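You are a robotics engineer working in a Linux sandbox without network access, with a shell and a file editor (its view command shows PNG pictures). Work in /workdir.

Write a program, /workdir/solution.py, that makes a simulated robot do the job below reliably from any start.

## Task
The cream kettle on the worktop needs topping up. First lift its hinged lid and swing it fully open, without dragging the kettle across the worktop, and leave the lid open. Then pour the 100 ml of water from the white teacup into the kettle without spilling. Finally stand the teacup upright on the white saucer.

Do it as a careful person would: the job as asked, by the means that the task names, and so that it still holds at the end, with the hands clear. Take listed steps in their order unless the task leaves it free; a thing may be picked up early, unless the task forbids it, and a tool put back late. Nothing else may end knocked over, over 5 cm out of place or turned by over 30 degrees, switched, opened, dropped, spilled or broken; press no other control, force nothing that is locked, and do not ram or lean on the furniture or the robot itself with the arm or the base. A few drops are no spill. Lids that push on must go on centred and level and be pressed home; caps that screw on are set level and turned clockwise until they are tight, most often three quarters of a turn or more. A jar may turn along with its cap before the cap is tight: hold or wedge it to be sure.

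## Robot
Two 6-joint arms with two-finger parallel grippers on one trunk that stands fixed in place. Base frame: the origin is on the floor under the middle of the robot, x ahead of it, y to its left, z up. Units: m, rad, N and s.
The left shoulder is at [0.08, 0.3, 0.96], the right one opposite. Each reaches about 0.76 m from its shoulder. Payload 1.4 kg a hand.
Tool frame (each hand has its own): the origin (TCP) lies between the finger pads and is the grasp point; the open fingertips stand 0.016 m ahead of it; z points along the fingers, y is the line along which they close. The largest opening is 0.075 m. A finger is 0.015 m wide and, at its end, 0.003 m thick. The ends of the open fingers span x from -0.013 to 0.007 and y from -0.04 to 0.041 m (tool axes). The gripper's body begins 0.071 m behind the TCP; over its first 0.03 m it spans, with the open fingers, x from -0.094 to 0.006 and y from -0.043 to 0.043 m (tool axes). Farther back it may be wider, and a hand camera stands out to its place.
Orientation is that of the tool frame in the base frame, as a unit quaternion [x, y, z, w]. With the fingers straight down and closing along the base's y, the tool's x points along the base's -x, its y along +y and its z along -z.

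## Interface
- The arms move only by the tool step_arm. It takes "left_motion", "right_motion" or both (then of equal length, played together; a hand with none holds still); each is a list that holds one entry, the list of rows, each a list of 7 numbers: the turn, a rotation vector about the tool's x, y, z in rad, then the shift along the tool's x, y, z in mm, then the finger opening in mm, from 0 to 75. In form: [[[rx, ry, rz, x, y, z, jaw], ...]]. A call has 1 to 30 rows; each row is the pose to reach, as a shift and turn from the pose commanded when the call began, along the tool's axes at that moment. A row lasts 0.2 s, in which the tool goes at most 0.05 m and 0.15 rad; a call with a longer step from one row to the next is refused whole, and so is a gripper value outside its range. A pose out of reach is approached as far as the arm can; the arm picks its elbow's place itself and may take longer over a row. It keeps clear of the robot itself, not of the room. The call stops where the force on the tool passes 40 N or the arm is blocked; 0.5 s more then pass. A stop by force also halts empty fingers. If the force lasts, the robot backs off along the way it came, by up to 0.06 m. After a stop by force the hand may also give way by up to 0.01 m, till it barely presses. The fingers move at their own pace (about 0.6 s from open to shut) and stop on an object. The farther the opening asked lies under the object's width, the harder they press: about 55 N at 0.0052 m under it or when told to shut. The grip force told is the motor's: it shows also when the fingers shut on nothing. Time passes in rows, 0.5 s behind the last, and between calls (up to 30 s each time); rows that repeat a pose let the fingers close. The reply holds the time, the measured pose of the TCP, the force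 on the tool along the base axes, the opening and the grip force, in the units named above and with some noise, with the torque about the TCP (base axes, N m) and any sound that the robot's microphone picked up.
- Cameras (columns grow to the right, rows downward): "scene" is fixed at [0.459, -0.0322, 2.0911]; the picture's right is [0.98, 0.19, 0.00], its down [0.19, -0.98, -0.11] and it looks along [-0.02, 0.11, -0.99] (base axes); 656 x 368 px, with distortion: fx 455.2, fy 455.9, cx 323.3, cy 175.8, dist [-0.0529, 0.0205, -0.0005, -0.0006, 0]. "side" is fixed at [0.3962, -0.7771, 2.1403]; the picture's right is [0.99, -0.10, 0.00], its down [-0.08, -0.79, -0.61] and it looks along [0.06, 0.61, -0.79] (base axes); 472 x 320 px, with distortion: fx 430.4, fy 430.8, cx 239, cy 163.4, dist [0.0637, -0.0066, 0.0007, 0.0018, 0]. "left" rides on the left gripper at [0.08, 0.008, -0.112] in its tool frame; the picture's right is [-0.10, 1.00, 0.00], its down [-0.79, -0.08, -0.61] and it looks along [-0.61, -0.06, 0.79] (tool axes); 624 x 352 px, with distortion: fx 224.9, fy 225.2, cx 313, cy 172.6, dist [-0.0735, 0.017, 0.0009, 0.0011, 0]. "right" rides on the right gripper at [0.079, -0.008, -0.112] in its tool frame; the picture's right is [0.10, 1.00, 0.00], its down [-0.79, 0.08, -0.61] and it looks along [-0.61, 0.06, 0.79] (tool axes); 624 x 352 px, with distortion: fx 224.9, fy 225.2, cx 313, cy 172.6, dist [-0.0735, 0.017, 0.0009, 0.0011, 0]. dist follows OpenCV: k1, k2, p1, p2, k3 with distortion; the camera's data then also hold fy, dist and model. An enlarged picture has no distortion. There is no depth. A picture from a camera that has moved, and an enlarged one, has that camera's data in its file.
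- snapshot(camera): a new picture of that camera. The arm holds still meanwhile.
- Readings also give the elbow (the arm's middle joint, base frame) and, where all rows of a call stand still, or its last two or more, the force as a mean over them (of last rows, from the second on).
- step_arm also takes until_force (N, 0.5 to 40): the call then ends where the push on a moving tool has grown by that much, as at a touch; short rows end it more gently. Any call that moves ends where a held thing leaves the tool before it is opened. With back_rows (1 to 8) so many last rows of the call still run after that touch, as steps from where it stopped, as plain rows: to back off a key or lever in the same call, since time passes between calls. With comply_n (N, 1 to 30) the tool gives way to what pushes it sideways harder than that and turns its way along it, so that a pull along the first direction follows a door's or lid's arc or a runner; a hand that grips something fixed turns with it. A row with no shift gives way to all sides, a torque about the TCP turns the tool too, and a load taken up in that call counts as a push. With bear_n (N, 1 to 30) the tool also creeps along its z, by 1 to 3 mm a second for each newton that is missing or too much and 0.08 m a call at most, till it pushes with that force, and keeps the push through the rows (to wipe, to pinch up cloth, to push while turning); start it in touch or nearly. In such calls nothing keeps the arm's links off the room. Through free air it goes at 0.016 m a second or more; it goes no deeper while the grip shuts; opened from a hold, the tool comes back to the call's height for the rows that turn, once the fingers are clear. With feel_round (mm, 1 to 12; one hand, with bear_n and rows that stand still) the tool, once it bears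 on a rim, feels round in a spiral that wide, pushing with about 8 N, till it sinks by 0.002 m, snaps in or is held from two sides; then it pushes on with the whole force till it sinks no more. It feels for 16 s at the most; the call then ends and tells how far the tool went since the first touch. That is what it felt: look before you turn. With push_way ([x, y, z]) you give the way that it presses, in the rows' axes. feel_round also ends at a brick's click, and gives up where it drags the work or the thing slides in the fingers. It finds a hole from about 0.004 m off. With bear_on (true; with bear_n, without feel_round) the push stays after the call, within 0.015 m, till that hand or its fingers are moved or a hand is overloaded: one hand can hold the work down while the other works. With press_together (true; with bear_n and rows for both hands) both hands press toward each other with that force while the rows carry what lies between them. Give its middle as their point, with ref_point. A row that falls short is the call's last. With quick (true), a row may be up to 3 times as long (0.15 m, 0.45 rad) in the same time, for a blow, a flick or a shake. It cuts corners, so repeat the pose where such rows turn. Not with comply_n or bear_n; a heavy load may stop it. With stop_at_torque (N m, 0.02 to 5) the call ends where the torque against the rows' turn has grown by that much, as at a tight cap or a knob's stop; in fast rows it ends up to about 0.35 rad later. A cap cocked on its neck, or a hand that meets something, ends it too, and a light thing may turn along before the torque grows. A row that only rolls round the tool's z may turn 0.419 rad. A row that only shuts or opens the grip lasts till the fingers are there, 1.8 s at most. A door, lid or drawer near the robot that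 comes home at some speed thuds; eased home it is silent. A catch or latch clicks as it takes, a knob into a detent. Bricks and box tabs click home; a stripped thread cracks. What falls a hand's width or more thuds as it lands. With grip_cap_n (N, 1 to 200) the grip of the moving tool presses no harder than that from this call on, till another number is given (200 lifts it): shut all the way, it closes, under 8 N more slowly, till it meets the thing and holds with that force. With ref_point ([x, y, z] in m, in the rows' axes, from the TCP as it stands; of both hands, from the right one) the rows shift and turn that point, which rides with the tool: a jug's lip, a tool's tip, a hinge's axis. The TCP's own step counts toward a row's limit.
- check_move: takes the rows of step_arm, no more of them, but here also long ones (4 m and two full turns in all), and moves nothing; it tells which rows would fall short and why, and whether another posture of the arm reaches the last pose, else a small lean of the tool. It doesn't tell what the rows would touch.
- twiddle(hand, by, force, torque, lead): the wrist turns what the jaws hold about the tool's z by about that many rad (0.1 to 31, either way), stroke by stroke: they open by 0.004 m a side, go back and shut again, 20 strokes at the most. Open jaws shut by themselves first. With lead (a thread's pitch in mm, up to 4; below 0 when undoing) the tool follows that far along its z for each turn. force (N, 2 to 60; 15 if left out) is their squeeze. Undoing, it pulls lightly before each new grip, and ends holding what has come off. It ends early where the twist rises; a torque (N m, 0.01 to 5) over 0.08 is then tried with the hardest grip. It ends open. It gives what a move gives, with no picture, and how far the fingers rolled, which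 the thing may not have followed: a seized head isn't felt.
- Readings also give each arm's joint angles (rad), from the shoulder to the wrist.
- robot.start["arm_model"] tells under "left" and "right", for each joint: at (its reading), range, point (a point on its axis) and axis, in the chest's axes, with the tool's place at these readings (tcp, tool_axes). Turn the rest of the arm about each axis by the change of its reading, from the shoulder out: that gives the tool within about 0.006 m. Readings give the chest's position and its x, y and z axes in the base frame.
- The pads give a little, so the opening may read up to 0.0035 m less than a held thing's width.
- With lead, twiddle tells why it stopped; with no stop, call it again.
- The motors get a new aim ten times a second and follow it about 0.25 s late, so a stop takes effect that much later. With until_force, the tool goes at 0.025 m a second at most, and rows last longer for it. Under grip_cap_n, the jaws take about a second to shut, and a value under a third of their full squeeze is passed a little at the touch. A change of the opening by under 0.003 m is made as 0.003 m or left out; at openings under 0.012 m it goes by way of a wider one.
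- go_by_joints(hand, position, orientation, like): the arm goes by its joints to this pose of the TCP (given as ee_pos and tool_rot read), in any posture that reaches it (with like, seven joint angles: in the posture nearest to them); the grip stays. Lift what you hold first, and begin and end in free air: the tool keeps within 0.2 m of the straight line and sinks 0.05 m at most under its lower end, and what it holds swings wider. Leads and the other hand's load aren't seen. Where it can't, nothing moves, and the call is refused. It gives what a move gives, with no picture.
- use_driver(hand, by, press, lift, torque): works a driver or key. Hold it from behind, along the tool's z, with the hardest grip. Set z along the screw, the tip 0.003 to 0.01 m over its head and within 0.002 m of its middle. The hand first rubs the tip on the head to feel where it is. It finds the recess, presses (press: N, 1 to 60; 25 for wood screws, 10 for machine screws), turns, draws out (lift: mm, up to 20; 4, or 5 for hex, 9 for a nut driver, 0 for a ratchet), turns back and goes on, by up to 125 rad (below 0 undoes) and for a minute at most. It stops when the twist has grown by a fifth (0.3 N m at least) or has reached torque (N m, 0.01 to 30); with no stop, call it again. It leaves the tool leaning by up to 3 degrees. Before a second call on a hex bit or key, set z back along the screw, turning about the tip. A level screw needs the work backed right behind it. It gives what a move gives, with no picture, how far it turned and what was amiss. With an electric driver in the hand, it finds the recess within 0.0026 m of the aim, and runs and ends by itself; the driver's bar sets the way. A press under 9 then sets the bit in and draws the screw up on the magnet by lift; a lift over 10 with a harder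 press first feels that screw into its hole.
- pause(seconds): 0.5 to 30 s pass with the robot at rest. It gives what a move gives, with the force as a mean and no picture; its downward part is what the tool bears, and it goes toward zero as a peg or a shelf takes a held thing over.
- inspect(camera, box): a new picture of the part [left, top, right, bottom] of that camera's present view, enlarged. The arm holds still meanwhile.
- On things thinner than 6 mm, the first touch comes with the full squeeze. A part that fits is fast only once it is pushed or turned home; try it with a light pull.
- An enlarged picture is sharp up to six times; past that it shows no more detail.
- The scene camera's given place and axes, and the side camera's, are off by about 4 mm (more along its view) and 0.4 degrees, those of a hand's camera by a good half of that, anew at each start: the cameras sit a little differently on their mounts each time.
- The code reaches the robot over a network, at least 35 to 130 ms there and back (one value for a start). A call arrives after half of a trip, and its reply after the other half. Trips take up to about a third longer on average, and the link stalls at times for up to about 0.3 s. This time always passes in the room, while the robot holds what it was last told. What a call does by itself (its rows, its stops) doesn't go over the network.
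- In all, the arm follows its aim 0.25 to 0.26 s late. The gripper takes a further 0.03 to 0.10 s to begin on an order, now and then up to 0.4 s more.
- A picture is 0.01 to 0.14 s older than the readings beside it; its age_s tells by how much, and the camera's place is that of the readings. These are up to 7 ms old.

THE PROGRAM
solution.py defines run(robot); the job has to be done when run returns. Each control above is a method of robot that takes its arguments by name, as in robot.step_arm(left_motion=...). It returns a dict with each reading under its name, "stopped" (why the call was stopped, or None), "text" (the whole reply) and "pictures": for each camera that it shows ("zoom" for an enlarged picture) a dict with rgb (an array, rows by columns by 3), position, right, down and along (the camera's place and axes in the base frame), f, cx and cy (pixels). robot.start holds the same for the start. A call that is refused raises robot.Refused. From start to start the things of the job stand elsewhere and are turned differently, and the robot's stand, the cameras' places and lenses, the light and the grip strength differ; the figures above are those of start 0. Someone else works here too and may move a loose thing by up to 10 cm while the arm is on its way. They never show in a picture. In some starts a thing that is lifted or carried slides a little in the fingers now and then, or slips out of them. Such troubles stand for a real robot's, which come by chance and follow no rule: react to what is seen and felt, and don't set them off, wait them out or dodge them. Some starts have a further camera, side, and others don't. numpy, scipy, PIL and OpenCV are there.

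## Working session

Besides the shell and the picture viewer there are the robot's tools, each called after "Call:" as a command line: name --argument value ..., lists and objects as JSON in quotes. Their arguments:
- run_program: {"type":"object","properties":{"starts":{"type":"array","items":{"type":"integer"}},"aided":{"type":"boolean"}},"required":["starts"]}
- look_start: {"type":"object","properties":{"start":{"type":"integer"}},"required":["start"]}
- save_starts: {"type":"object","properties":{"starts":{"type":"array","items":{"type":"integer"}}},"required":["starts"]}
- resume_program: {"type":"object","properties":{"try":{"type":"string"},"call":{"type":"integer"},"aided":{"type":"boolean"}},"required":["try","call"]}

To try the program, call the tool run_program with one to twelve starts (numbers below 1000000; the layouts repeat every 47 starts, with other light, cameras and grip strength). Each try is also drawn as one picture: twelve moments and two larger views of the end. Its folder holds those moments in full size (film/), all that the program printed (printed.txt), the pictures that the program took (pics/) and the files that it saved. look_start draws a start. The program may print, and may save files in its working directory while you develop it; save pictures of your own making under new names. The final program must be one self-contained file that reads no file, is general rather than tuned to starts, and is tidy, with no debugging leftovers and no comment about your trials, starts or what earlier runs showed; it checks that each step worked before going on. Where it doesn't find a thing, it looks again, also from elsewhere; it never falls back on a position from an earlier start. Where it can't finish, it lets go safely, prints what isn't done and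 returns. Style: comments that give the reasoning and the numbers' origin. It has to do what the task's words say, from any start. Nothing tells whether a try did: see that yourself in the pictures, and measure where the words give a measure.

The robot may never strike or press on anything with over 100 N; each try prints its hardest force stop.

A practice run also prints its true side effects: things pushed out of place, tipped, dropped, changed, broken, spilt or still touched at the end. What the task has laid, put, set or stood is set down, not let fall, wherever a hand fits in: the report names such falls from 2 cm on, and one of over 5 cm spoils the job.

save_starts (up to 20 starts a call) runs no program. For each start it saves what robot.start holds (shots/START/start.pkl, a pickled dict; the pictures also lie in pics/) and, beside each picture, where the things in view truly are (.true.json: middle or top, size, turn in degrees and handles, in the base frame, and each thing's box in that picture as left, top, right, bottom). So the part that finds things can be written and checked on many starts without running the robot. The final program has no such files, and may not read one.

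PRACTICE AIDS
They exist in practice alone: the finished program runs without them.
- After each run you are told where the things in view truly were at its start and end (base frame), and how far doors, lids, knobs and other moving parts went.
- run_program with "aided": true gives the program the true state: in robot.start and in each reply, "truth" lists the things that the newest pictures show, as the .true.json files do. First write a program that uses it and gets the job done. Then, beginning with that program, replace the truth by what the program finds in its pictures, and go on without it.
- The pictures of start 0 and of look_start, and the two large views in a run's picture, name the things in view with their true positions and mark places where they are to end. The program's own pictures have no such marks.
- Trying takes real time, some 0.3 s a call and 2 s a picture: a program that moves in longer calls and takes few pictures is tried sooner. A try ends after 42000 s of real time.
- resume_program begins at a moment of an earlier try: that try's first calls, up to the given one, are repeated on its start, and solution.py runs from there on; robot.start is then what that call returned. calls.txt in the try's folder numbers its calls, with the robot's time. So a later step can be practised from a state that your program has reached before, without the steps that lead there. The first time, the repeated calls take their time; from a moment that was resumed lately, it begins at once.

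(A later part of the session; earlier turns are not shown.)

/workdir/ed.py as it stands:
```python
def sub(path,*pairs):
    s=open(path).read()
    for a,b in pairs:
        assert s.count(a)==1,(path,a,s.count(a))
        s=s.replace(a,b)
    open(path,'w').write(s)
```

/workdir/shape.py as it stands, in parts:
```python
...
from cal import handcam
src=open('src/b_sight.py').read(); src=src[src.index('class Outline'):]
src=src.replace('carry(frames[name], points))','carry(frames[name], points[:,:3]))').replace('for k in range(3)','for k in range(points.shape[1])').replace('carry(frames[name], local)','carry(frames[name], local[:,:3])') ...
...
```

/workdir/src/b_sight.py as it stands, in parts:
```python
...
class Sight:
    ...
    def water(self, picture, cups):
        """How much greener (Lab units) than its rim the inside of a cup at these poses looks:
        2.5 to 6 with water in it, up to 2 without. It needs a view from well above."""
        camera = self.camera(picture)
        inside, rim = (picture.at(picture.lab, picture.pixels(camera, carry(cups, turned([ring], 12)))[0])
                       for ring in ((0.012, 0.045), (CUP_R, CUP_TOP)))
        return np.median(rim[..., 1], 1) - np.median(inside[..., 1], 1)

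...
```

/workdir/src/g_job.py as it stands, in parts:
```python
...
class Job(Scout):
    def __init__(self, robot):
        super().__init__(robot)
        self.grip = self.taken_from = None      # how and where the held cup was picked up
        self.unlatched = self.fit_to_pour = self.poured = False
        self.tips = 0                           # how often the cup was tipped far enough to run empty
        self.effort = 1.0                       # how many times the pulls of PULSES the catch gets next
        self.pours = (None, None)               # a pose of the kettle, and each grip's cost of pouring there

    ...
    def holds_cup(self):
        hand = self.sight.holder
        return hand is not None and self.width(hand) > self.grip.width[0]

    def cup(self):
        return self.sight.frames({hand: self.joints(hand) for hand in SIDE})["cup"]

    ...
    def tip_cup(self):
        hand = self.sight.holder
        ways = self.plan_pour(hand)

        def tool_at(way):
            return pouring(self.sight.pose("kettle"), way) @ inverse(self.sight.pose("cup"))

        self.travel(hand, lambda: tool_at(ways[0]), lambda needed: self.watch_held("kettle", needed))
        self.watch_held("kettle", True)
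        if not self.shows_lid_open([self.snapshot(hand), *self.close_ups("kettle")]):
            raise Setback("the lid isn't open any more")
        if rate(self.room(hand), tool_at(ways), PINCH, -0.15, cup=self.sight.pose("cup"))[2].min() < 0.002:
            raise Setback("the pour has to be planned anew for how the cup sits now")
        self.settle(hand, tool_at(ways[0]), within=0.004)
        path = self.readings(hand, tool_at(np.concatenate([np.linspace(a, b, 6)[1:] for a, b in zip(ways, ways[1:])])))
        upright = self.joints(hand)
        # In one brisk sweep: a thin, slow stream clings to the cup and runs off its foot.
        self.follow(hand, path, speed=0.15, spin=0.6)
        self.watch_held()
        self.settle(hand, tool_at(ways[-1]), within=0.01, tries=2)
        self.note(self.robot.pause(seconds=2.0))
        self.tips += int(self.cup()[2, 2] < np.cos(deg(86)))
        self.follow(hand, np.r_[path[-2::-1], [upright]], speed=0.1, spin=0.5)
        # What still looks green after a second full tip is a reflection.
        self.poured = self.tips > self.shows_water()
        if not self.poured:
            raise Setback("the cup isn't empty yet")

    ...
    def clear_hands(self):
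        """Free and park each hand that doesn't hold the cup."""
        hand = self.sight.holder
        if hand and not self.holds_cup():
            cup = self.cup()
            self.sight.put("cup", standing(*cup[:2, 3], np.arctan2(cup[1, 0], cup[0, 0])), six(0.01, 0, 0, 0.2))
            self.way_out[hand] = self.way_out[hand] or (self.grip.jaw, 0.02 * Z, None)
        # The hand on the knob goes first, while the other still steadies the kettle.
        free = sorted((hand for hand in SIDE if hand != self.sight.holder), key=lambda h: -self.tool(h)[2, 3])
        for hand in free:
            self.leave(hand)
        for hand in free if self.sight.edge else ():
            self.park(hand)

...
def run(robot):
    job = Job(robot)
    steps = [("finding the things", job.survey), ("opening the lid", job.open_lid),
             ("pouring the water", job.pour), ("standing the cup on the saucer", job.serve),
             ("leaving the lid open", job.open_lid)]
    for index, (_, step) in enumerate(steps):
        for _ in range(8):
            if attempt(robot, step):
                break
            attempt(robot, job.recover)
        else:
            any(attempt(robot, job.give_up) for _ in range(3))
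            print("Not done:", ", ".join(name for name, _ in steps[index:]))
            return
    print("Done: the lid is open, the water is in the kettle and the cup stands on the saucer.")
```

```bash
cd /workdir && cat src/f_scout.py
```

```text
# ---------------------------------------------------------------------------- finding and reaching

WORK_AREA = (0.33, -0.58), (0.86, 0.56)     # the part of the worktop that the arms can serve
CLEAR_DEPTH = 0.42      # farther behind its front edge stand bottles and a dish as wide and white as the cup
HEIGHT = {"kettle": 0.2, "cup": CUP_TOP, "saucer": SAUCER_TOP}
EXTENT = {"kettle": 0.17, "cup": 0.09, "saucer": 0.11}
# Least share of a thing's outline that has to lie on edges; white on white shows weaker ones.
SUPPORT = {"kettle": 0.48, "cup": 0.38, "saucer": 0.38, "left": 0.7, "right": 0.7}
LEAST_OUTLINE = 60      # pixels
SURPRISE = 4.0          # standard deviations; a fit that needs more means that the thing was moved


class Scout(Rig):
    """Finds the things, keeps checking on them, and brings a hand to them."""

    def __init__(self, robot):
        super().__init__(robot)
        self.last_aim = None
        self.way_out = dict.fromkeys(SIDE)      # opening, shift and force that free a hand from its work

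    def room(self, hand):
        return Room(self.sight, hand, self.joints(other(hand)), self.jaw[other(hand)])

    # ---- looking

    def accept(self, picture, thing, others=()):
        """Take a picture into the estimate if it shows thing where that is believed to be. Gives None
        if too little of it is in view to tell. The other things help where they fit, too."""
        things = [thing] + [t for t in others if t != thing]
        while True:
            mean, cov, support, surprise = self.sight.fit(picture, things)
            misfits = [t for t in things[1:] if support[t][1] >= LEAST_OUTLINE and support[t][0] < SUPPORT[t]]
            shown = bool(support[thing][0] >= SUPPORT[thing] and surprise < SURPRISE)
            if not misfits and (shown or len(things) == 1):
                break
            things = [t for t in things if t not in misfits] if misfits else [thing]
        if support[thing][1] < LEAST_OUTLINE:
            return None
        if shown:
            self.sight.mean, self.sight.cov = mean, cov
        return shown

    def close_ups(self, thing):
        for camera in self.fixed_cameras:
            picture = self.close_up(camera, self.sight.pose(thing)[:3, 3] + HEIGHT[thing] / 2 * Z, EXTENT[thing])
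            if picture:
                yield picture

    def confirm(self, thing, fresh=False):
        """Whether the fixed cameras' enlarged pictures show a standing thing where it is believed to be;
        None if it is hidden from them."""
        seen, verdicts = [], []
        for picture in self.close_ups(thing):
            if fresh and not seen:
                # A whole picture gives the place only roughly.
                spot = self.sight.pose(thing)[:2, 3]
                pose = self.sight.search(picture, thing, spot - 0.02, spot + 0.02, count=1)[0][1]
                self.sight.put(thing, pose, six(0.008, 0, 0, 0.1))
            elif thing == "kettle":
                self.allow_for_nudge(picture, thing)
            verdicts.append(self.accept(picture, thing))
            seen += [picture] * bool(verdicts[-1])
        if thing == "cup" and seen:
            here, best = self.face_handle(seen, 10, fresh)
            for picture in seen if best > here + 10 else ():
                self.accept(picture, thing)
            return bool(best > 8) or not fresh       # a dish of the same size has no handle
        return True if seen else False if False in verdicts else None

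    def allow_for_nudge(self, picture, thing):
        """A round thing that was turned a little still half fits where it was. So a freer fit is tried,
        and the estimate is left that free where it fits clearly better."""
        cov, tight = self.sight.cov.copy(), self.sight.fit(picture, [thing]).support[thing][0]
        if tight < 0.75:
            self.sight.loosen(thing, six(0.01, 0, 0, 0.2))
            if self.sight.fit(picture, [thing]).support[thing][0] < tight + 0.1:
                self.sight.cov = cov

    def face_handle(self, pictures, margin, fresh=False):
        """A fit can't find the cup's thin handle from far off, so try it all the way round. Gives the
        marks where it is believed and the best ones; if these lead by margin, the estimate turns."""
        turns = deg(np.arange(0, 360, 2))
        marks, lengths = sum(self.sight.handle_marks(picture, turns) for picture in pictures)
        # A handle that was seen before gets the benefit of the doubt as far as it is hidden now.
        here = marks[[-1, 0, 1]].max() + (not fresh) * 0.2 * max(lengths[marks.argmax()] - lengths[0], 0)
        if marks.max() > here + margin:
            self.sight.put("cup", self.sight.pose("cup") @ frame(rot(Z, turns[marks.argmax()])), six(0.003, 0, 0, 0.03))
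        return here, marks.max()

    def overviews(self):
        """Whole pictures: of the fixed cameras, then of each free hand from over the worktop's front."""
        for camera in self.fixed_cameras * 2:
            yield self.snapshot(camera)
        for hand, side in SIDE.items():
            if hand != self.sight.holder:
                for azimuth in (0.3, -0.6):
                    self.follow(hand, np.linspace(self.joints(hand), self.readings(hand, frame(
                        aim(azimuth * side, 1.15, 0), [0.3, 0.3 * side, 1.2])), 20))
                    picture = self.snapshot(hand)
                    self.follow(hand, np.linspace(self.joints(hand), PARK[hand], 20))
                    yield picture

    def find(self, thing, full=False):
        """Make sure where a standing thing is, and search for it if it isn't where it was."""
        if thing in self.sight.base:
            self.sight.loosen(thing, six(0.002, 0, 0, 0.03))
            if self.confirm(thing):
                return
        low, high = np.array(WORK_AREA)
        if thing != "kettle":
            high[0] = self.sight.edge + CLEAR_DEPTH
        for picture in self.overviews():
            for _, pose in self.sight.search(picture, thing, low, high, full=full):
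                self.sight.put(thing, pose, six(0.03 if picture.camera in SIDE else 0.01, 0, 0, 0.1))
                if self.confirm(thing, fresh=True) or (picture.camera in SIDE and self.accept(picture, thing)):
                    return
        raise Setback("the %s wasn't found" % thing)

    def watch(self, hand, thing, needed=True):
        """Correct the estimate by the hand's own view of the thing that it is coming to."""
        self.sight.loosen(thing, six(0.0015, 0, 0, 0.02))
        picture = self.snapshot(hand)
        verdict = self.accept(picture, thing, self.sight.base)
        if verdict is False or (needed and not verdict):
            # A view against a dark or cream background may be poor, so the fixed cameras decide.
            if not self.confirm(thing):
                raise Setback("the %s isn't where it was" % thing)
            self.sight.loosen((hand, "play"), 2 * Sight.PLAY)
            verdict = self.accept(picture, thing, self.sight.base)
        if thing == "cup" and verdict and np.diff(self.face_handle([picture], 25)) > 25:
            raise Setback("the cup isn't turned as it was")

    # ---- moving

    def route(self, hand, goal):
        """Joint path to a tool pose, with the cup if the hand holds it."""
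        if self.sight.holder == hand:
            held = self.sight.pose("cup")
            path = cup_route(self.room(hand), held, self.tool(hand) @ held, goal @ held)
        else:
            path = free_route(self.room(hand), self.joints(hand), self.readings(hand, goal), self.jaw[hand])
        if path is None:
            raise Setback("the %s arm found no free way" % hand)
        return path

    def travel(self, hand, goal, look):
        """Go to the pose that goal() gives, with a look from a hand's breadth away and one on arrival."""
        # Water sloshes little at 0.1 m/s.
        pace = (0.1, 0.35) if self.sight.holder == hand else (0.18, 0.6)
        self.last_aim = (hand, self.readings(hand, goal()))
        for short in (0.22, 0.09):
            path = self.route(hand, goal())
            far = np.flatnonzero(gap(self.sight.arm(hand, path)[0], goal())[0] > short)
            if len(far) > 3:
                self.follow(hand, path[:far[-1] + 1], *pace)
                look(False)
        self.follow(hand, self.route(hand, goal()), 0.08, 0.35)
        look(True)
        self.settle(hand, goal(), within=0.004)

    def reach(self, hand, thing, start, goal, jaw):
        """Bring the hand by way of start to goal, both in the thing's frame."""
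        self.set_jaw(hand, jaw)
        self.travel(hand, lambda: self.sight.pose(thing) @ start, lambda needed: self.watch(hand, thing, needed))
        self.way_out[hand] = (jaw, self.sight.pose(thing)[:3, :3] @ (start - goal)[:3, 3], None)
        for pose in between(start, goal, 8)[[2, 5]]:
            self.settle(hand, self.sight.pose(thing) @ pose, within=0.003, tries=2)
            self.watch(hand, thing)
        self.settle(hand, self.sight.pose(thing) @ goal, tries=12)
        if gap(self.tool(hand), self.sight.pose(thing) @ goal)[0] > 0.005:
            raise Setback("the %s hand didn't get to the %s" % (hand, thing))

    def leave(self, hand):
        """Let go, and back off the way that the hand came."""
        if self.way_out[hand]:
            (jaw, way, force), self.way_out[hand] = self.way_out[hand], None
            if force is not None:
                self.lean(hand, force)
            self.set_jaw(hand, jaw)
            self.settle(hand, shift(way) @ self.tool(hand), within=0.01, tries=2)

    def park(self, hand):
        self.leave(hand)
        if np.abs(self.joints(hand) - PARK[hand]).max() > 0.25:
            self.follow(hand, self.route(hand, self.sight.arm(hand, PARK[hand])[0]))

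    # ---- getting started

    def survey(self):
        """Clear the cameras' view, find everything, and let each hand learn its errors: its camera's
        from the outline of its own open fingers, its joints' from the kettle."""
        if self.sight.edge is None:
            for hand in SIDE:
                if self.tool(hand)[2, 3] < WORKTOP + 0.09:
                    self.glide(hand, shift([-0.02, 0, 0.1]) @ self.tool(hand), speed=0.15)
                self.follow(hand, np.linspace(self.joints(hand), PARK[hand], 20))
        self.find("kettle")
        edges = (self.sight.front_edge(self.snapshot(camera)) for camera in self.fixed_cameras)
        self.sight.edge = next((edge for edge in edges if edge is not None), None)
        if self.sight.edge is None:
            raise Setback("the worktop's edge wasn't found")
        self.find("saucer")
        self.find("cup", full=True)
        for hand, side in SIDE.items():
            # From two sides, and twice as far off as an uncorrected hand may be wrong.
            for axes, place in ((aim(-0.5 * side, 0.8, -0.6 * side), [-0.16, 0.1 * side, 0.29]),
                                (aim(-0.5 * side, 0.6, 0), [-0.2, 0.22 * side, 0.21])):
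                shifts = block(*[np.arange(-0.21, 0.211, 0.03)] * 2, (0.0, 0.04))
                poses = frame(axes, self.sight.pose("kettle")[:3, 3] + place + shifts)
                _, space, clear = rate(self.room(hand), poses, self.jaw[hand])
                worth = np.minimum(space, 0.15) + 3 * np.minimum(clear, 0.05) - 0.3 * np.linalg.norm(shifts, axis=1)
                self.follow(hand, self.route(hand, poses[worth.argmax()]))
                self.accept(self.snapshot(hand), hand)
                self.watch(hand, "kettle")
            self.park(hand)
```

```bash
cd /workdir && python - <<'E'
from ed import sub
sub('src/b_sight.py',("2.5 to 6 with water in it, up to 2 without. It needs a view from well above.","2.5 to 6 with water in it; without, under 2 unless it is shaded. It needs a view from well above."))
sub('src/g_job.py',
 ("self.unlatched = self.fit_to_pour = self.poured = False","self.unlatched = self.fit_to_pour = self.poured = self.splashed = False"),
 ("        if hand and not self.holds_cup():\n            cup = self.cup()\n","        if hand and not self.holds_cup():\n            self.splashed |= not self.poured\n            cup = self.cup()\n"),
 ("        # What still looks green after a second full tip is a reflection.","        # What still looks green after a second full tip is shade."),
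 ('''    print("Done: the lid is open, the water is in the kettle and the cup stands on the saucer.")''',
  '''    print("The lid is open, the cup was emptied into the kettle and stands on the saucer.")
    if job.splashed:
        print("Not sure: the full cup slipped out of the fingers on the way, so water may have been spilt.")'''))
E
sh mk.sh && awk 'length>120' solution.py | head; sh all.sh t_dry.py > /tmp/dry.txt; grep -c . /tmp/dry.txt; grep -E "FAIL|CRASH|lim" /tmp/dry.txt
```

```text
Still running in the background as job /tmp/bash_jobs.1000/d8567c9dce8c (pid 13976).
```

```bash
cd /workdir && sed -n 1,424p src/b_sight.py
```

```text
# ---------------------------------------------------------------------------- seeing
# A thing is drawn as convex parts: (frame it rides on, tone, points). Its outline in a picture is
# where the tone changes, and a fit moves that outline onto the picture's edges. PLAIN parts (the
# shiny spout and inside) and HIDDEN ones (the robot) only cover what lies behind them.

DARK, CREAM, WHITE, PLAIN, HIDDEN = 1, 2, 3, 4, 5


def model_parts():
    """For each thing its round parts, the same with those that tell how it is turned, and what the
    open lid lays bare."""
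    round_dome, dome = turned(LID_PROFILE), turned(LID_PROFILE)
    cut = dome[:, 0] < LID_FRONT
    dome[cut, 2] = np.minimum(dome[cut, 2], 0.2005)
    dome[cut, 0] = LID_FRONT
    head = turned([(0.009, -KNOB_HALF), (KNOB_R, -0.002), (KNOB_R, 0.002), (0.009, KNOB_HALF)], 24, KNOB)
    stem = turned([(0.005, -0.014), (0.005, -KNOB_HALF)], 12, KNOB)
    paddle = block((-0.0127, 0.0127), (-0.0127, 0.0127), (-0.002, 0.002)) @ rot(Z, -SWITCH_YAW) + SWITCH
    spout = np.array([SPOUT_TIP, [LID_FRONT, 0.04, KETTLE_TOP], [LID_FRONT, -0.04, KETTLE_TOP], [-0.06, 0, 0.17]])
    # Many rings, so that the body keeps its shape where only some of it is ahead of a camera.
    heights = np.linspace(KETTLE_FOOT, KETTLE_TOP, 12)
    radii = np.interp(heights, [KETTLE_FOOT, 0.03, 0.11, KETTLE_TOP], [0.0776, 0.0771, 0.0687, KETTLE_TOP_R])
    body = turned(zip(radii, heights))
    foot = turned([(KETTLE_FOOT_R - 0.0004, 0.0), (KETTLE_FOOT_R, KETTLE_FOOT)])
    saucer = turned([(0.04, 0.0), (SAUCER_R, SAUCER_TOP - 0.0015), (SAUCER_R, SAUCER_TOP - 0.0005)], 64)
    cup_bar = [CUP_HANDLE_R, CUP_HANDLE_HALF_WIDTH, CUP_HANDLE_R]
    round_parts = {"kettle": [("kettle", DARK, foot), ("kettle", CREAM, body), ("lid", DARK, round_dome)],
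                   "cup": [("cup", WHITE, turned(CUP_PROFILE))],
                   "saucer": [("saucer", WHITE, saucer)]}
    plug = turned([(PLUG_R, LID_UNDERSIDE), (PLUG_R, HINGE[2])])
    plug[:, 0] = np.clip(plug[:, 0], *PLUG_ENDS)
    bare = [("kettle", PLAIN, turned([(KETTLE_TOP_R, KETTLE_TOP + 0.0005)])), ("lid", DARK, plug)]
    kettle = round_parts["kettle"][:2] + [("kettle", PLAIN, spout), ("kettle", DARK, paddle)]
    kettle += [("kettle", DARK, rod(a, b, KETTLE_HANDLE_R)) for a, b in zip(KETTLE_HANDLE, KETTLE_HANDLE[1:])]
    kettle += [("lid", DARK, part) for part in (dome, head, stem)]
    cup = round_parts["cup"] + [("handle", WHITE, rod(a, b, cup_bar)) for a, b in zip(CUP_HANDLE, CUP_HANDLE[1:])]
    return round_parts, dict(round_parts, kettle=kettle, cup=cup), bare


ROUND_PARTS, PARTS, BARE_PARTS = model_parts()
FITTING = {"kettle": "lid", "cup": "handle"}       # parts that ride on frames of their own


def gripper_parts(jaw):
    """The gripper's convex parts in its tool frame, as measured in pictures."""
    parts = [block((-0.094, 0.006), (-0.043, 0.043), (-0.085, -0.062)),
             rod(np.array([-0.044, 0, -0.1]), np.array([-0.044, 0, -0.17]), 0.03)]
    for s in (1, -1):
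        finger = np.concatenate([block((-0.009, 0.007), (0.0, 0.003), (0.017,)),
                                 block((-0.094, 0.007), (0.0, 0.026), (-0.05, -0.066))])
        parts.append((finger + [0, jaw / 2, 0]) * [1, s, 1])
    return parts


# Cuts through a finger, from its rounded tip on: z, the ends in x, and the sides in y from the pad.
# They were fitted to its outline in the hands' pictures; the outer side bends out at the fourth.
FINGER = np.array([[15.2, -3.0, -1.0, 0.0, 2.0], [11.5, -8.0, 6.0, 0.0, 3.0], [0.0, -18.4, 6.0, 0.0, 5.1],
                   [-10.0, -26.0, 6.0, 0.3, 7.2], [-48.0, -62.0, 6.0, 3.0, 22.2]]) / 1000


def open_fingers(hand):
    cuts = [block(cut[1:3], cut[3:] + JAW_OPEN / 2, cut[:1]) for cut in FINGER]
    root = block((-0.094, 0.006), (0.04, 0.065), (FINGER[-1, 0], -0.065))
    parts = [(DARK, np.concatenate(cuts[:4])), (DARK, np.concatenate(cuts[3:])), (PLAIN, root)]
    return [(hand, tone, points * [1, s, 1]) for tone, points in parts for s in (1, -1)]


class Picture:
    """One picture with its camera's data and the readings of that moment."""

    def __init__(self, camera, data, joints, jaws):
        self.camera, self.joints, self.jaws = camera, joints, jaws
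        self.pose = frame(np.array([data["right"], data["down"], data["along"]]).T, data["position"])
        self.focal = np.array([data["f"], data.get("fy", data["f"])])
        self.centre = np.array([data["cx"], data["cy"]])
        self.dist = np.asarray(data.get("dist", np.zeros(5)), float)
        self.lab = cv2.cvtColor(np.asarray(data["rgb"], np.float32) / 255, cv2.COLOR_RGB2Lab)
        self.size = np.array(self.lab.shape[1::-1])
        # Worktop and walls fill most of any view, and the dark parts have under half their lightness.
        light = cv2.GaussianBlur(self.lab[..., 0], (0, 0), 0.8)
        self.paleness = np.clip((light / np.percentile(light, 80) - 0.5) / 0.2, 0, 1)[..., None]
        self.slopes = {}

    def pixels(self, pose, points):
        """Where points appear with the camera at pose (OpenCV's lens model), and their depth."""
        local = (points - pose[:3, 3]) @ pose[:3, :3]
        xy = local[..., :2] / np.maximum(local[..., 2:], 0.01)
        x, y = xy[..., 0], xy[..., 1]
        k1, k2, p1, p2, k3 = self.dist
        r2 = np.minimum(x * x + y * y, 4.0)     # the polynomial holds only within the field of view
        gain = 1 + r2 * (k1 + r2 * (k2 + r2 * k3))
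        bent = np.stack([x * gain + 2 * p1 * x * y + p2 * (r2 + 2 * x * x),
                         y * gain + 2 * p2 * x * y + p1 * (r2 + 2 * y * y)], -1)
        return bent * self.focal + self.centre, local[..., 2]

    def inside(self, uv, border=3):
        return ((uv >= border) & (uv <= self.size - 1 - border)).all(-1)

    def at(self, image, uv):
        """An image's values at uv, interpolated."""
        flat = uv.reshape(-1, 2).astype(np.float32)
        count = len(flat)
        flat = np.resize(flat, (count // 1024 + 1, 1024, 2))    # remap takes maps of limited width
        values = cv2.remap(image, flat, None, cv2.INTER_LINEAR, borderMode=cv2.BORDER_REPLICATE)
        return values.reshape(-1, image.shape[2])[:count].reshape(uv.shape[:-1] + image.shape[2:])

    def slope(self, blur):
        """Gradients of lightness and of yellowness, in units of the picture's own grain."""
        if blur not in self.slopes:
            layers = []
            for channel, least in ((0, 0.12), (2, 0.1)):
                smooth = cv2.GaussianBlur(self.lab[..., channel], (0, 0), blur)
                pair = np.stack(np.gradient(smooth)[::-1], -1)
                layers.append(pair / max(2 * np.percentile(np.abs(pair), 40), least / blur))
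            self.slopes[blur] = np.concatenate(layers, -1).astype(np.float32)
        return self.slopes[blur]

    def edge(self, uv, normal, tone, blur):
        """Strength of the edge that a part of this tone would make at uv, less what runs across it."""
        g = self.at(self.slope(blur), uv)
        light = g[..., 0] * normal[..., 0] + g[..., 1] * normal[..., 1]
        yellow = g[..., 2] * normal[..., 0] + g[..., 3] * normal[..., 1]
        across = np.abs(g[..., 0] * normal[..., 1] - g[..., 1] * normal[..., 0])
        strength = np.where(tone == DARK, (light - across) / 4,
                            np.where(tone == CREAM, -yellow, np.abs(light) - 2 * across))
        return np.maximum(strength, 0)

    def shade_fits(self, uv, normal, tone, blur):
        """From 0 to 1: whether it is as dark or as pale just inside the outline as the tone asks."""
        pale = self.at(self.paleness, uv - (1 + blur) * normal)[..., 0]
        return np.where(tone == DARK, 1 - 0.8 * pale, 0.2 + 0.8 * pale)

    def agreement(self, uv, normal, tone, blur):
        """From 0 to 1 for each outline point; capped, so that one hard edge can't outvote the rest."""
        strength = self.edge(uv, normal, tone, blur)
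        return strength / (strength + 2.0) * self.shade_fits(uv, normal, tone, blur) * self.inside(uv)


class Outline:
    """The visible outline of some parts: the frame each point rides on, its place there, its look."""

    def __init__(self, picture, camera, frames, parts, hidden=(), spacing=4.0):
        layers = [(name, tone, points, carry(frames[name], points)) for name, tone, points in parts]
        layers += [("", HIDDEN, None, points) for points in hidden]
        eye = camera[:3, 3]

        def distance(layer):
            # Parts stacked on one axis hide each other in the order of their height from the eye.
            points = layer[3]
            way = np.r_[points[:, :2].mean(0), np.clip(eye[2], points[:, 2].min(), points[:, 2].max())] - eye
            return np.linalg.norm(way) + 0.3 * max(way[2], 0.0)

        layers.sort(key=distance, reverse=True)
        labels = np.full(picture.size[::-1], -1, np.int16)
        drawn = []
        for index, (name, tone, points, world) in enumerate(layers):
            uv, depth = picture.pixels(camera, world)
            ahead = depth > 0.015
            if ahead.sum() < 3:
                continue
            uv = np.clip(uv[ahead], -2000, 2000)
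            hull = cv2.convexHull(uv.astype(np.float32), returnPoints=False)[:, 0]
            cv2.fillConvexPoly(labels, np.round(uv[hull] * 8).astype(np.int32), index, shift=3)
            if tone >= PLAIN:
                cv2.polylines(labels, [np.round(uv[hull]).astype(np.int32)], True, index, 4)
                continue
            ends = np.r_[hull, hull[0]]
            run = np.linalg.norm(np.diff(np.clip(uv[ends], 0, picture.size), axis=0), axis=1)
            run = np.r_[0, np.cumsum(run + 1e-6)]
            steps = np.arange(0, run[-1], max(spacing, run[-1] / 150))
            local = np.stack([np.interp(steps, run, points[ahead][ends, k]) for k in range(3)], -1)
            way = unit(np.diff(uv[ends], axis=0))[np.searchsorted(run, steps, "right") - 1]
            drawn.append((index, name, tone, local, np.stack([way[:, 1], -way[:, 0]], -1)))

        self.labels, self.size = labels, picture.size
        self.tones = np.array([layer[1] for layer in layers] + [0])
        self.owners = np.array([layer[0] for layer in layers] + [""])
        columns = [(np.zeros(0, "U6"), np.zeros(0, int), np.zeros((0, 3)), np.zeros((0, 2)))]
        for index, name, tone, local, normal in drawn:
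            uv = picture.pixels(camera, carry(frames[name], local))[0]
            within, beyond = self.label(uv - 1.5 * normal), self.label(uv + 2 * normal)
            behind = self.tones[beyond]
            shows = picture.inside(uv) & (within == index) & (behind < PLAIN)
            shows &= (behind != tone) | ((tone == WHITE) & (self.owners[beyond] != name))
            # Where a pale part ends in front of a dark one, the edge looks like the dark one's.
            flipped = (behind == DARK)[shows]
            columns.append((np.full(len(flipped), name), np.where(flipped, DARK, tone), local[shows],
                            np.where(flipped[:, None], -1, 1) * normal[shows]))
        self.rides, self.tone, self.local, self.normal = (np.concatenate(c) for c in zip(*columns))

    def label(self, uv):
        spot = np.clip(np.round(uv).astype(int), 0, self.size - 1)
        return self.labels[spot[..., 1], spot[..., 0]]

    def of(self, thing):
        return (self.rides == thing) | (self.rides == FITTING.get(thing))

    def points(self, frames):
        world = np.empty_like(self.local)
        for name in set(self.rides):
            mine = self.rides == name
            world[mine] = carry(frames[name], self.local[mine])
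        return world


CHANCE = 0.2        # the agreement that an outline finds where there is nothing but grain

# The new estimate; for each thing the share of its visible outline that lies on edges, with that
# outline's length in pixels; and by how many standard deviations the estimate would change.
Fit = namedtuple("Fit", "mean cov support surprise")


def six(across, up, lean, turn):
    """Spreads of a pose: level shift, upward shift, lean and turn about the upright."""
    return np.array([across, across, up, lean, lean, turn])


class Sight:
    """An iterated Kalman filter over the things' poses and the errors of the arms and cameras."""

    # Constant joint offsets, a shift at the arm's foot and one at the tool, and the elbow's sag
    # explain the hands' true poses to about 2 mm and 0.35 degrees; "play" stands for the rest and
    # fades as the arm moves on. The cameras' spreads are those that the robot's description gives.
    PLAY = deg([0.15, 0.15, 0.2, 0.3, 0.3, 0.3])
    ARM_SPREADS = {"joints": deg([0.8, 1.0, 2.2, 3.5, 2.2, 3.0]), "foot": np.full(3, 0.012),
                   "tool": np.full(3, 0.004), "sag": deg([1.0]), "play": PLAY,
                   "mount": six(0.002, 0.0025, deg(0.25), deg(0.25))}
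    FIXED_CAMERA = six(0.004, 0.007, deg(0.4), deg(0.4))

    def __init__(self):
        spreads = {thing: np.full(6, 1e-4) for thing in PARTS}
        spreads["lid"] = np.array([1e-3])
        spreads.update({camera: self.FIXED_CAMERA for camera in ("scene", "side")})
        spreads.update({(hand, k): v for hand in SIDE for k, v in self.ARM_SPREADS.items()})
        ends = np.cumsum([len(v) for v in spreads.values()])
        self.slot = {k: np.arange(e - len(v), e) for (k, v), e in zip(spreads.items(), ends)}
        self.mean = np.zeros(ends[-1])
        self.cov = np.diag(np.concatenate(list(spreads.values())) ** 2)
        self.base = {}          # the pose from which each known thing's six numbers count
        self.holder = None      # the hand whose tool frame carries the cup's base pose
        self.edge = None        # x of the worktop's front
        self.seen_at = {}
        self.failed_aims = []   # hands and joint readings that led to a setback
        self.random = np.random.default_rng(0)

    # ---- what is known

    def reset(self, key, spread, value=0.0):
        i = self.slot[key]
        self.cov[i, :] = self.cov[:, i] = 0.0
        self.cov[i, i], self.mean[i] = np.square(spread), value

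    def loosen(self, key, spread):
        """Allow for a change: spread is one for each number, or rows of changes that go together."""
        changes = np.diag(spread) if np.ndim(spread) == 1 else spread
        self.cov[np.ix_(self.slot[key], self.slot[key])] += changes.T @ changes

    def put(self, thing, pose, spread, holder=None):
        self.base[thing] = pose
        self.reset(thing, np.maximum(spread, 1e-4))
        if thing == "cup":
            self.holder = holder

    def spread(self, key):
        return np.sqrt(self.cov.diagonal()[self.slot[key]])

    @property
    def lid(self):
        return float(self.mean[self.slot["lid"]][0])

    def pose(self, thing, x=None):
        """A thing's pose in the base frame; for a held cup, in the holder's tool frame."""
        return self.base[thing] @ small_pose((self.mean if x is None else x)[self.slot[thing]])

    def parts(self, thing):
        if thing in SIDE:
            return open_fingers(thing)
        return PARTS[thing] + (BARE_PARTS if thing == "kettle" and self.lid > deg(20) else [])

    def offsets(self, hand, q, x):
        # The sag goes with the forearm's lever about the elbow.
        error = x[self.slot[hand, "joints"]] + x[self.slot[hand, "play"]] + np.zeros_like(q)
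        error[..., 2] += x[self.slot[hand, "sag"]][0] * np.sin(q[..., 1] + q[..., 2] - FOREARM_BEND)
        return error

    def arm(self, hand, q, x=None):
        """Like forward(), but where the arm truly is at these joint readings."""
        x = self.mean if x is None else x
        tool, joints, axis = forward(hand, q + self.offsets(hand, q, x))
        foot = x[self.slot[hand, "foot"]]
        return shift(foot) @ tool @ shift(x[self.slot[hand, "tool"]]), joints + foot, axis

    def readings_for(self, hand, T):
        """Like solve(), but the joint readings at which the tool truly has these poses."""
        x = self.mean
        q = solve(hand, shift(-x[self.slot[hand, "foot"]]) @ T @ shift(-x[self.slot[hand, "tool"]]))
        readings = q[0] - self.offsets(hand, q[0], x)
        room = np.minimum(readings - JOINT_LOW, JOINT_HIGH - readings).min(-1)
        return readings, np.minimum(np.minimum(room, q[1]), readings[..., 2] - FOREARM_BEND - LEAST_ELBOW)

    def frames(self, joints, x=None):
        x = self.mean if x is None else x
        frames = {thing: self.pose(thing, x) for thing in self.base}
        if "kettle" in frames:
            frames["lid"] = frames["kettle"] @ lid_swing(x[self.slot["lid"]][0])
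        frames.update({hand: self.arm(hand, joints[hand], x)[0] for hand in SIDE})
        if self.holder:
            frames["cup"] = frames[self.holder] @ frames["cup"]
        return dict(frames, handle=frames.get("cup"))

    def camera(self, picture, x=None):
        x, name = self.mean if x is None else x, picture.camera
        if name not in SIDE:
            return picture.pose @ small_pose(x[self.slot[name]])
        q = picture.joints[name]
        mount = inverse(forward(name, q)[0]) @ picture.pose @ small_pose(x[self.slot[name, "mount"]])
        return self.arm(name, q, x)[0] @ mount

    def screens(self, picture):
        """The parts of the robot that may hide things, and the worktop's front for a camera below it."""
        parts, eye = [], self.camera(picture)[:3, 3]
        if self.edge and eye[2] < WORKTOP:
            parts.append(block((self.edge,), eye[1] + np.linspace(-0.3, 0.3, 61),
                               WORKTOP + 0.002 - np.linspace(0, 0.2, 21)))
        for hand in SIDE:
            tool, joints, _ = self.arm(hand, picture.joints[hand])
            parts += [carry(tool, part) for part in gripper_parts(picture.jaws[hand])]
            if hand != picture.camera:
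                parts += [rod(a, b, 0.045) for a, b in zip(joints, joints[1:])]
                parts.append(rod(*carry(tool, CAMERA_STALK), 0.019))
        return parts

    # ---- fitting

    def fade_play(self, picture):
        for hand in SIDE:
            q, i = picture.joints[hand], self.slot[hand, "play"]
            kept = np.exp(-np.linalg.norm(q - self.seen_at.get(hand, q)) / 0.8)
            self.mean[i] *= kept
            self.cov[i, :] *= kept
            self.cov[:, i] *= kept
            self.cov[i, i] += (1 - kept ** 2) * self.PLAY ** 2
            self.seen_at[hand] = q

    def fit(self, picture, things):
        """Fit these things, or a hand's own fingers, to a picture; the estimate itself stays as it is."""
        self.fade_play(picture)
        named = list(things) + [FITTING[thing] for thing in things if thing in FITTING]
        keys = [key for key in named + [picture.camera] if key in self.slot]
        for hand in sorted({picture.camera, self.holder if "cup" in things else None} & set(SIDE)):
            keys += [(hand, k) for k in self.ARM_SPREADS]
        active = np.concatenate([self.slot[k] for k in keys])
        prior = self.cov[np.ix_(active, active)]
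        stiffness = np.linalg.inv(prior)
        gain = self.cov[:, active] @ stiffness
        hidden = () if picture.camera in things else self.screens(picture)
        parts = [p for thing in things for p in self.parts(thing)]
        parts += [(n, PLAIN, p) for thing in self.base if thing not in (*things, "saucer") for n, _, p in PARTS[thing]]

        def linearise(change, spacing):
            x = self.mean + gain @ change
            outline = Outline(picture, self.camera(picture, x), self.frames(picture.joints, x), parts, hidden, spacing)

            def where(x):
                return picture.pixels(self.camera(picture, x), outline.points(self.frames(picture.joints, x)))

            uv, depth = where(x)
            slopes = [(where(x + 1e-5 * (np.arange(len(x)) == i))[0] - uv) / 1e-5 for i in active]
            return outline, uv, picture.focal[0] / np.maximum(depth, 0.02) / 1000, np.stack(slopes, -1)

        # Coarse to fine: random draws from what is still possible, scored on blurred edges.
        change, cloud = np.zeros(len(active)), prior
        nothing = Fit(self.mean, self.cov, dict.fromkeys(named, (0.0, 0)), 0.0)
        for blur, draws in ((4.0, 4000), (2.5, 2000), (1.5, 1000), (1.0, 600)):
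            outline, uv, _, J = linearise(change, 6.0)
            if len(uv) < 10:
                return nothing
            tried = self.random.standard_normal((draws, len(active))) @ np.linalg.cholesky(cloud).T
            tried[0] = 0.0
            moved = uv + (tried @ J.reshape(-1, len(active)).T).reshape(draws, -1, 2)
            cost = (((change + tried) @ stiffness) * (change + tried)).sum(1)
            score = picture.agreement(moved, outline.normal, outline.tone, blur).sum(1)
            along = np.einsum("pi,pij->pj", outline.normal, J)
            pinned = np.linalg.inv(stiffness + 2 * along.T @ along / len(uv) / blur ** 2)
            # Only the part of the best draw that shows in the picture is kept; the rest is chance.
            shows = along.T @ along
            change = np.linalg.solve(stiffness + shows, shows @ (change + tried[np.argmax(score - 0.1 * cost)]))
            cloud = (pinned + pinned.T) / 2

        # Then Gauss-Newton on the nearest edge along each point's normal. A point is good to half
        # a pixel or half a millimetre, and the errors of neighbouring points go together.
        for reach in (4.0, 3.0, 2.0, 2.0):
            outline, uv, per_mm, J = linearise(change, 4.0)
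            if len(uv) < 10:
                return nothing
            noise = np.maximum(0.6, 0.5 * per_mm)
            offsets = noise[:, None] * np.linspace(-1.5, 1.5, 25) * reach
            normal, tone = outline.normal[:, None], outline.tone[:, None]
            strength = picture.edge(uv[:, None] + offsets[..., None] * normal, normal, tone, 0.8)
            peak = strength.argmax(1)
            miss = offsets[np.arange(len(uv)), peak]
            found = (peak > 0) & (peak < 24) & (strength.max(1) > 1.5)
            found &= picture.shade_fits(uv, outline.normal, outline.tone, 1.0) > 0.3
            along = np.einsum("pi,pij->pj", outline.normal, J)
            step = np.zeros(len(active))
            for _ in range(4):
                weight = found / (1 + ((miss - along @ step) / noise) ** 2) / noise ** 2 / 6
                information = stiffness + along.T @ (weight[:, None] * along)
                step = np.linalg.solve(information, along.T @ (weight * miss) - stiffness @ change)
            change = change + step
        found &= np.abs(miss - along @ step) < 2 * noise
        cov = self.cov - gain @ (prior - np.linalg.inv(information)) @ gain.T
        # Dark before a dark background says little either way.
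        blind = (outline.tone == DARK) & (picture.at(picture.paleness, uv + np.array([-2, 2])[:, None, None]
                                                     * outline.normal).max(0)[:, 0] < 0.1)
        votes = np.where(blind & ~found, 0.3, 1.0)
        support = {t: (found[outline.of(t)].sum() / max(votes[outline.of(t)].sum(), 1), 4 * votes[outline.of(t)].sum())
                   for t in named}
        return Fit(self.mean + gain @ change, (cov + cov.T) / 2, support, np.sqrt(change @ stiffness @ change))

    # ---- searching
```

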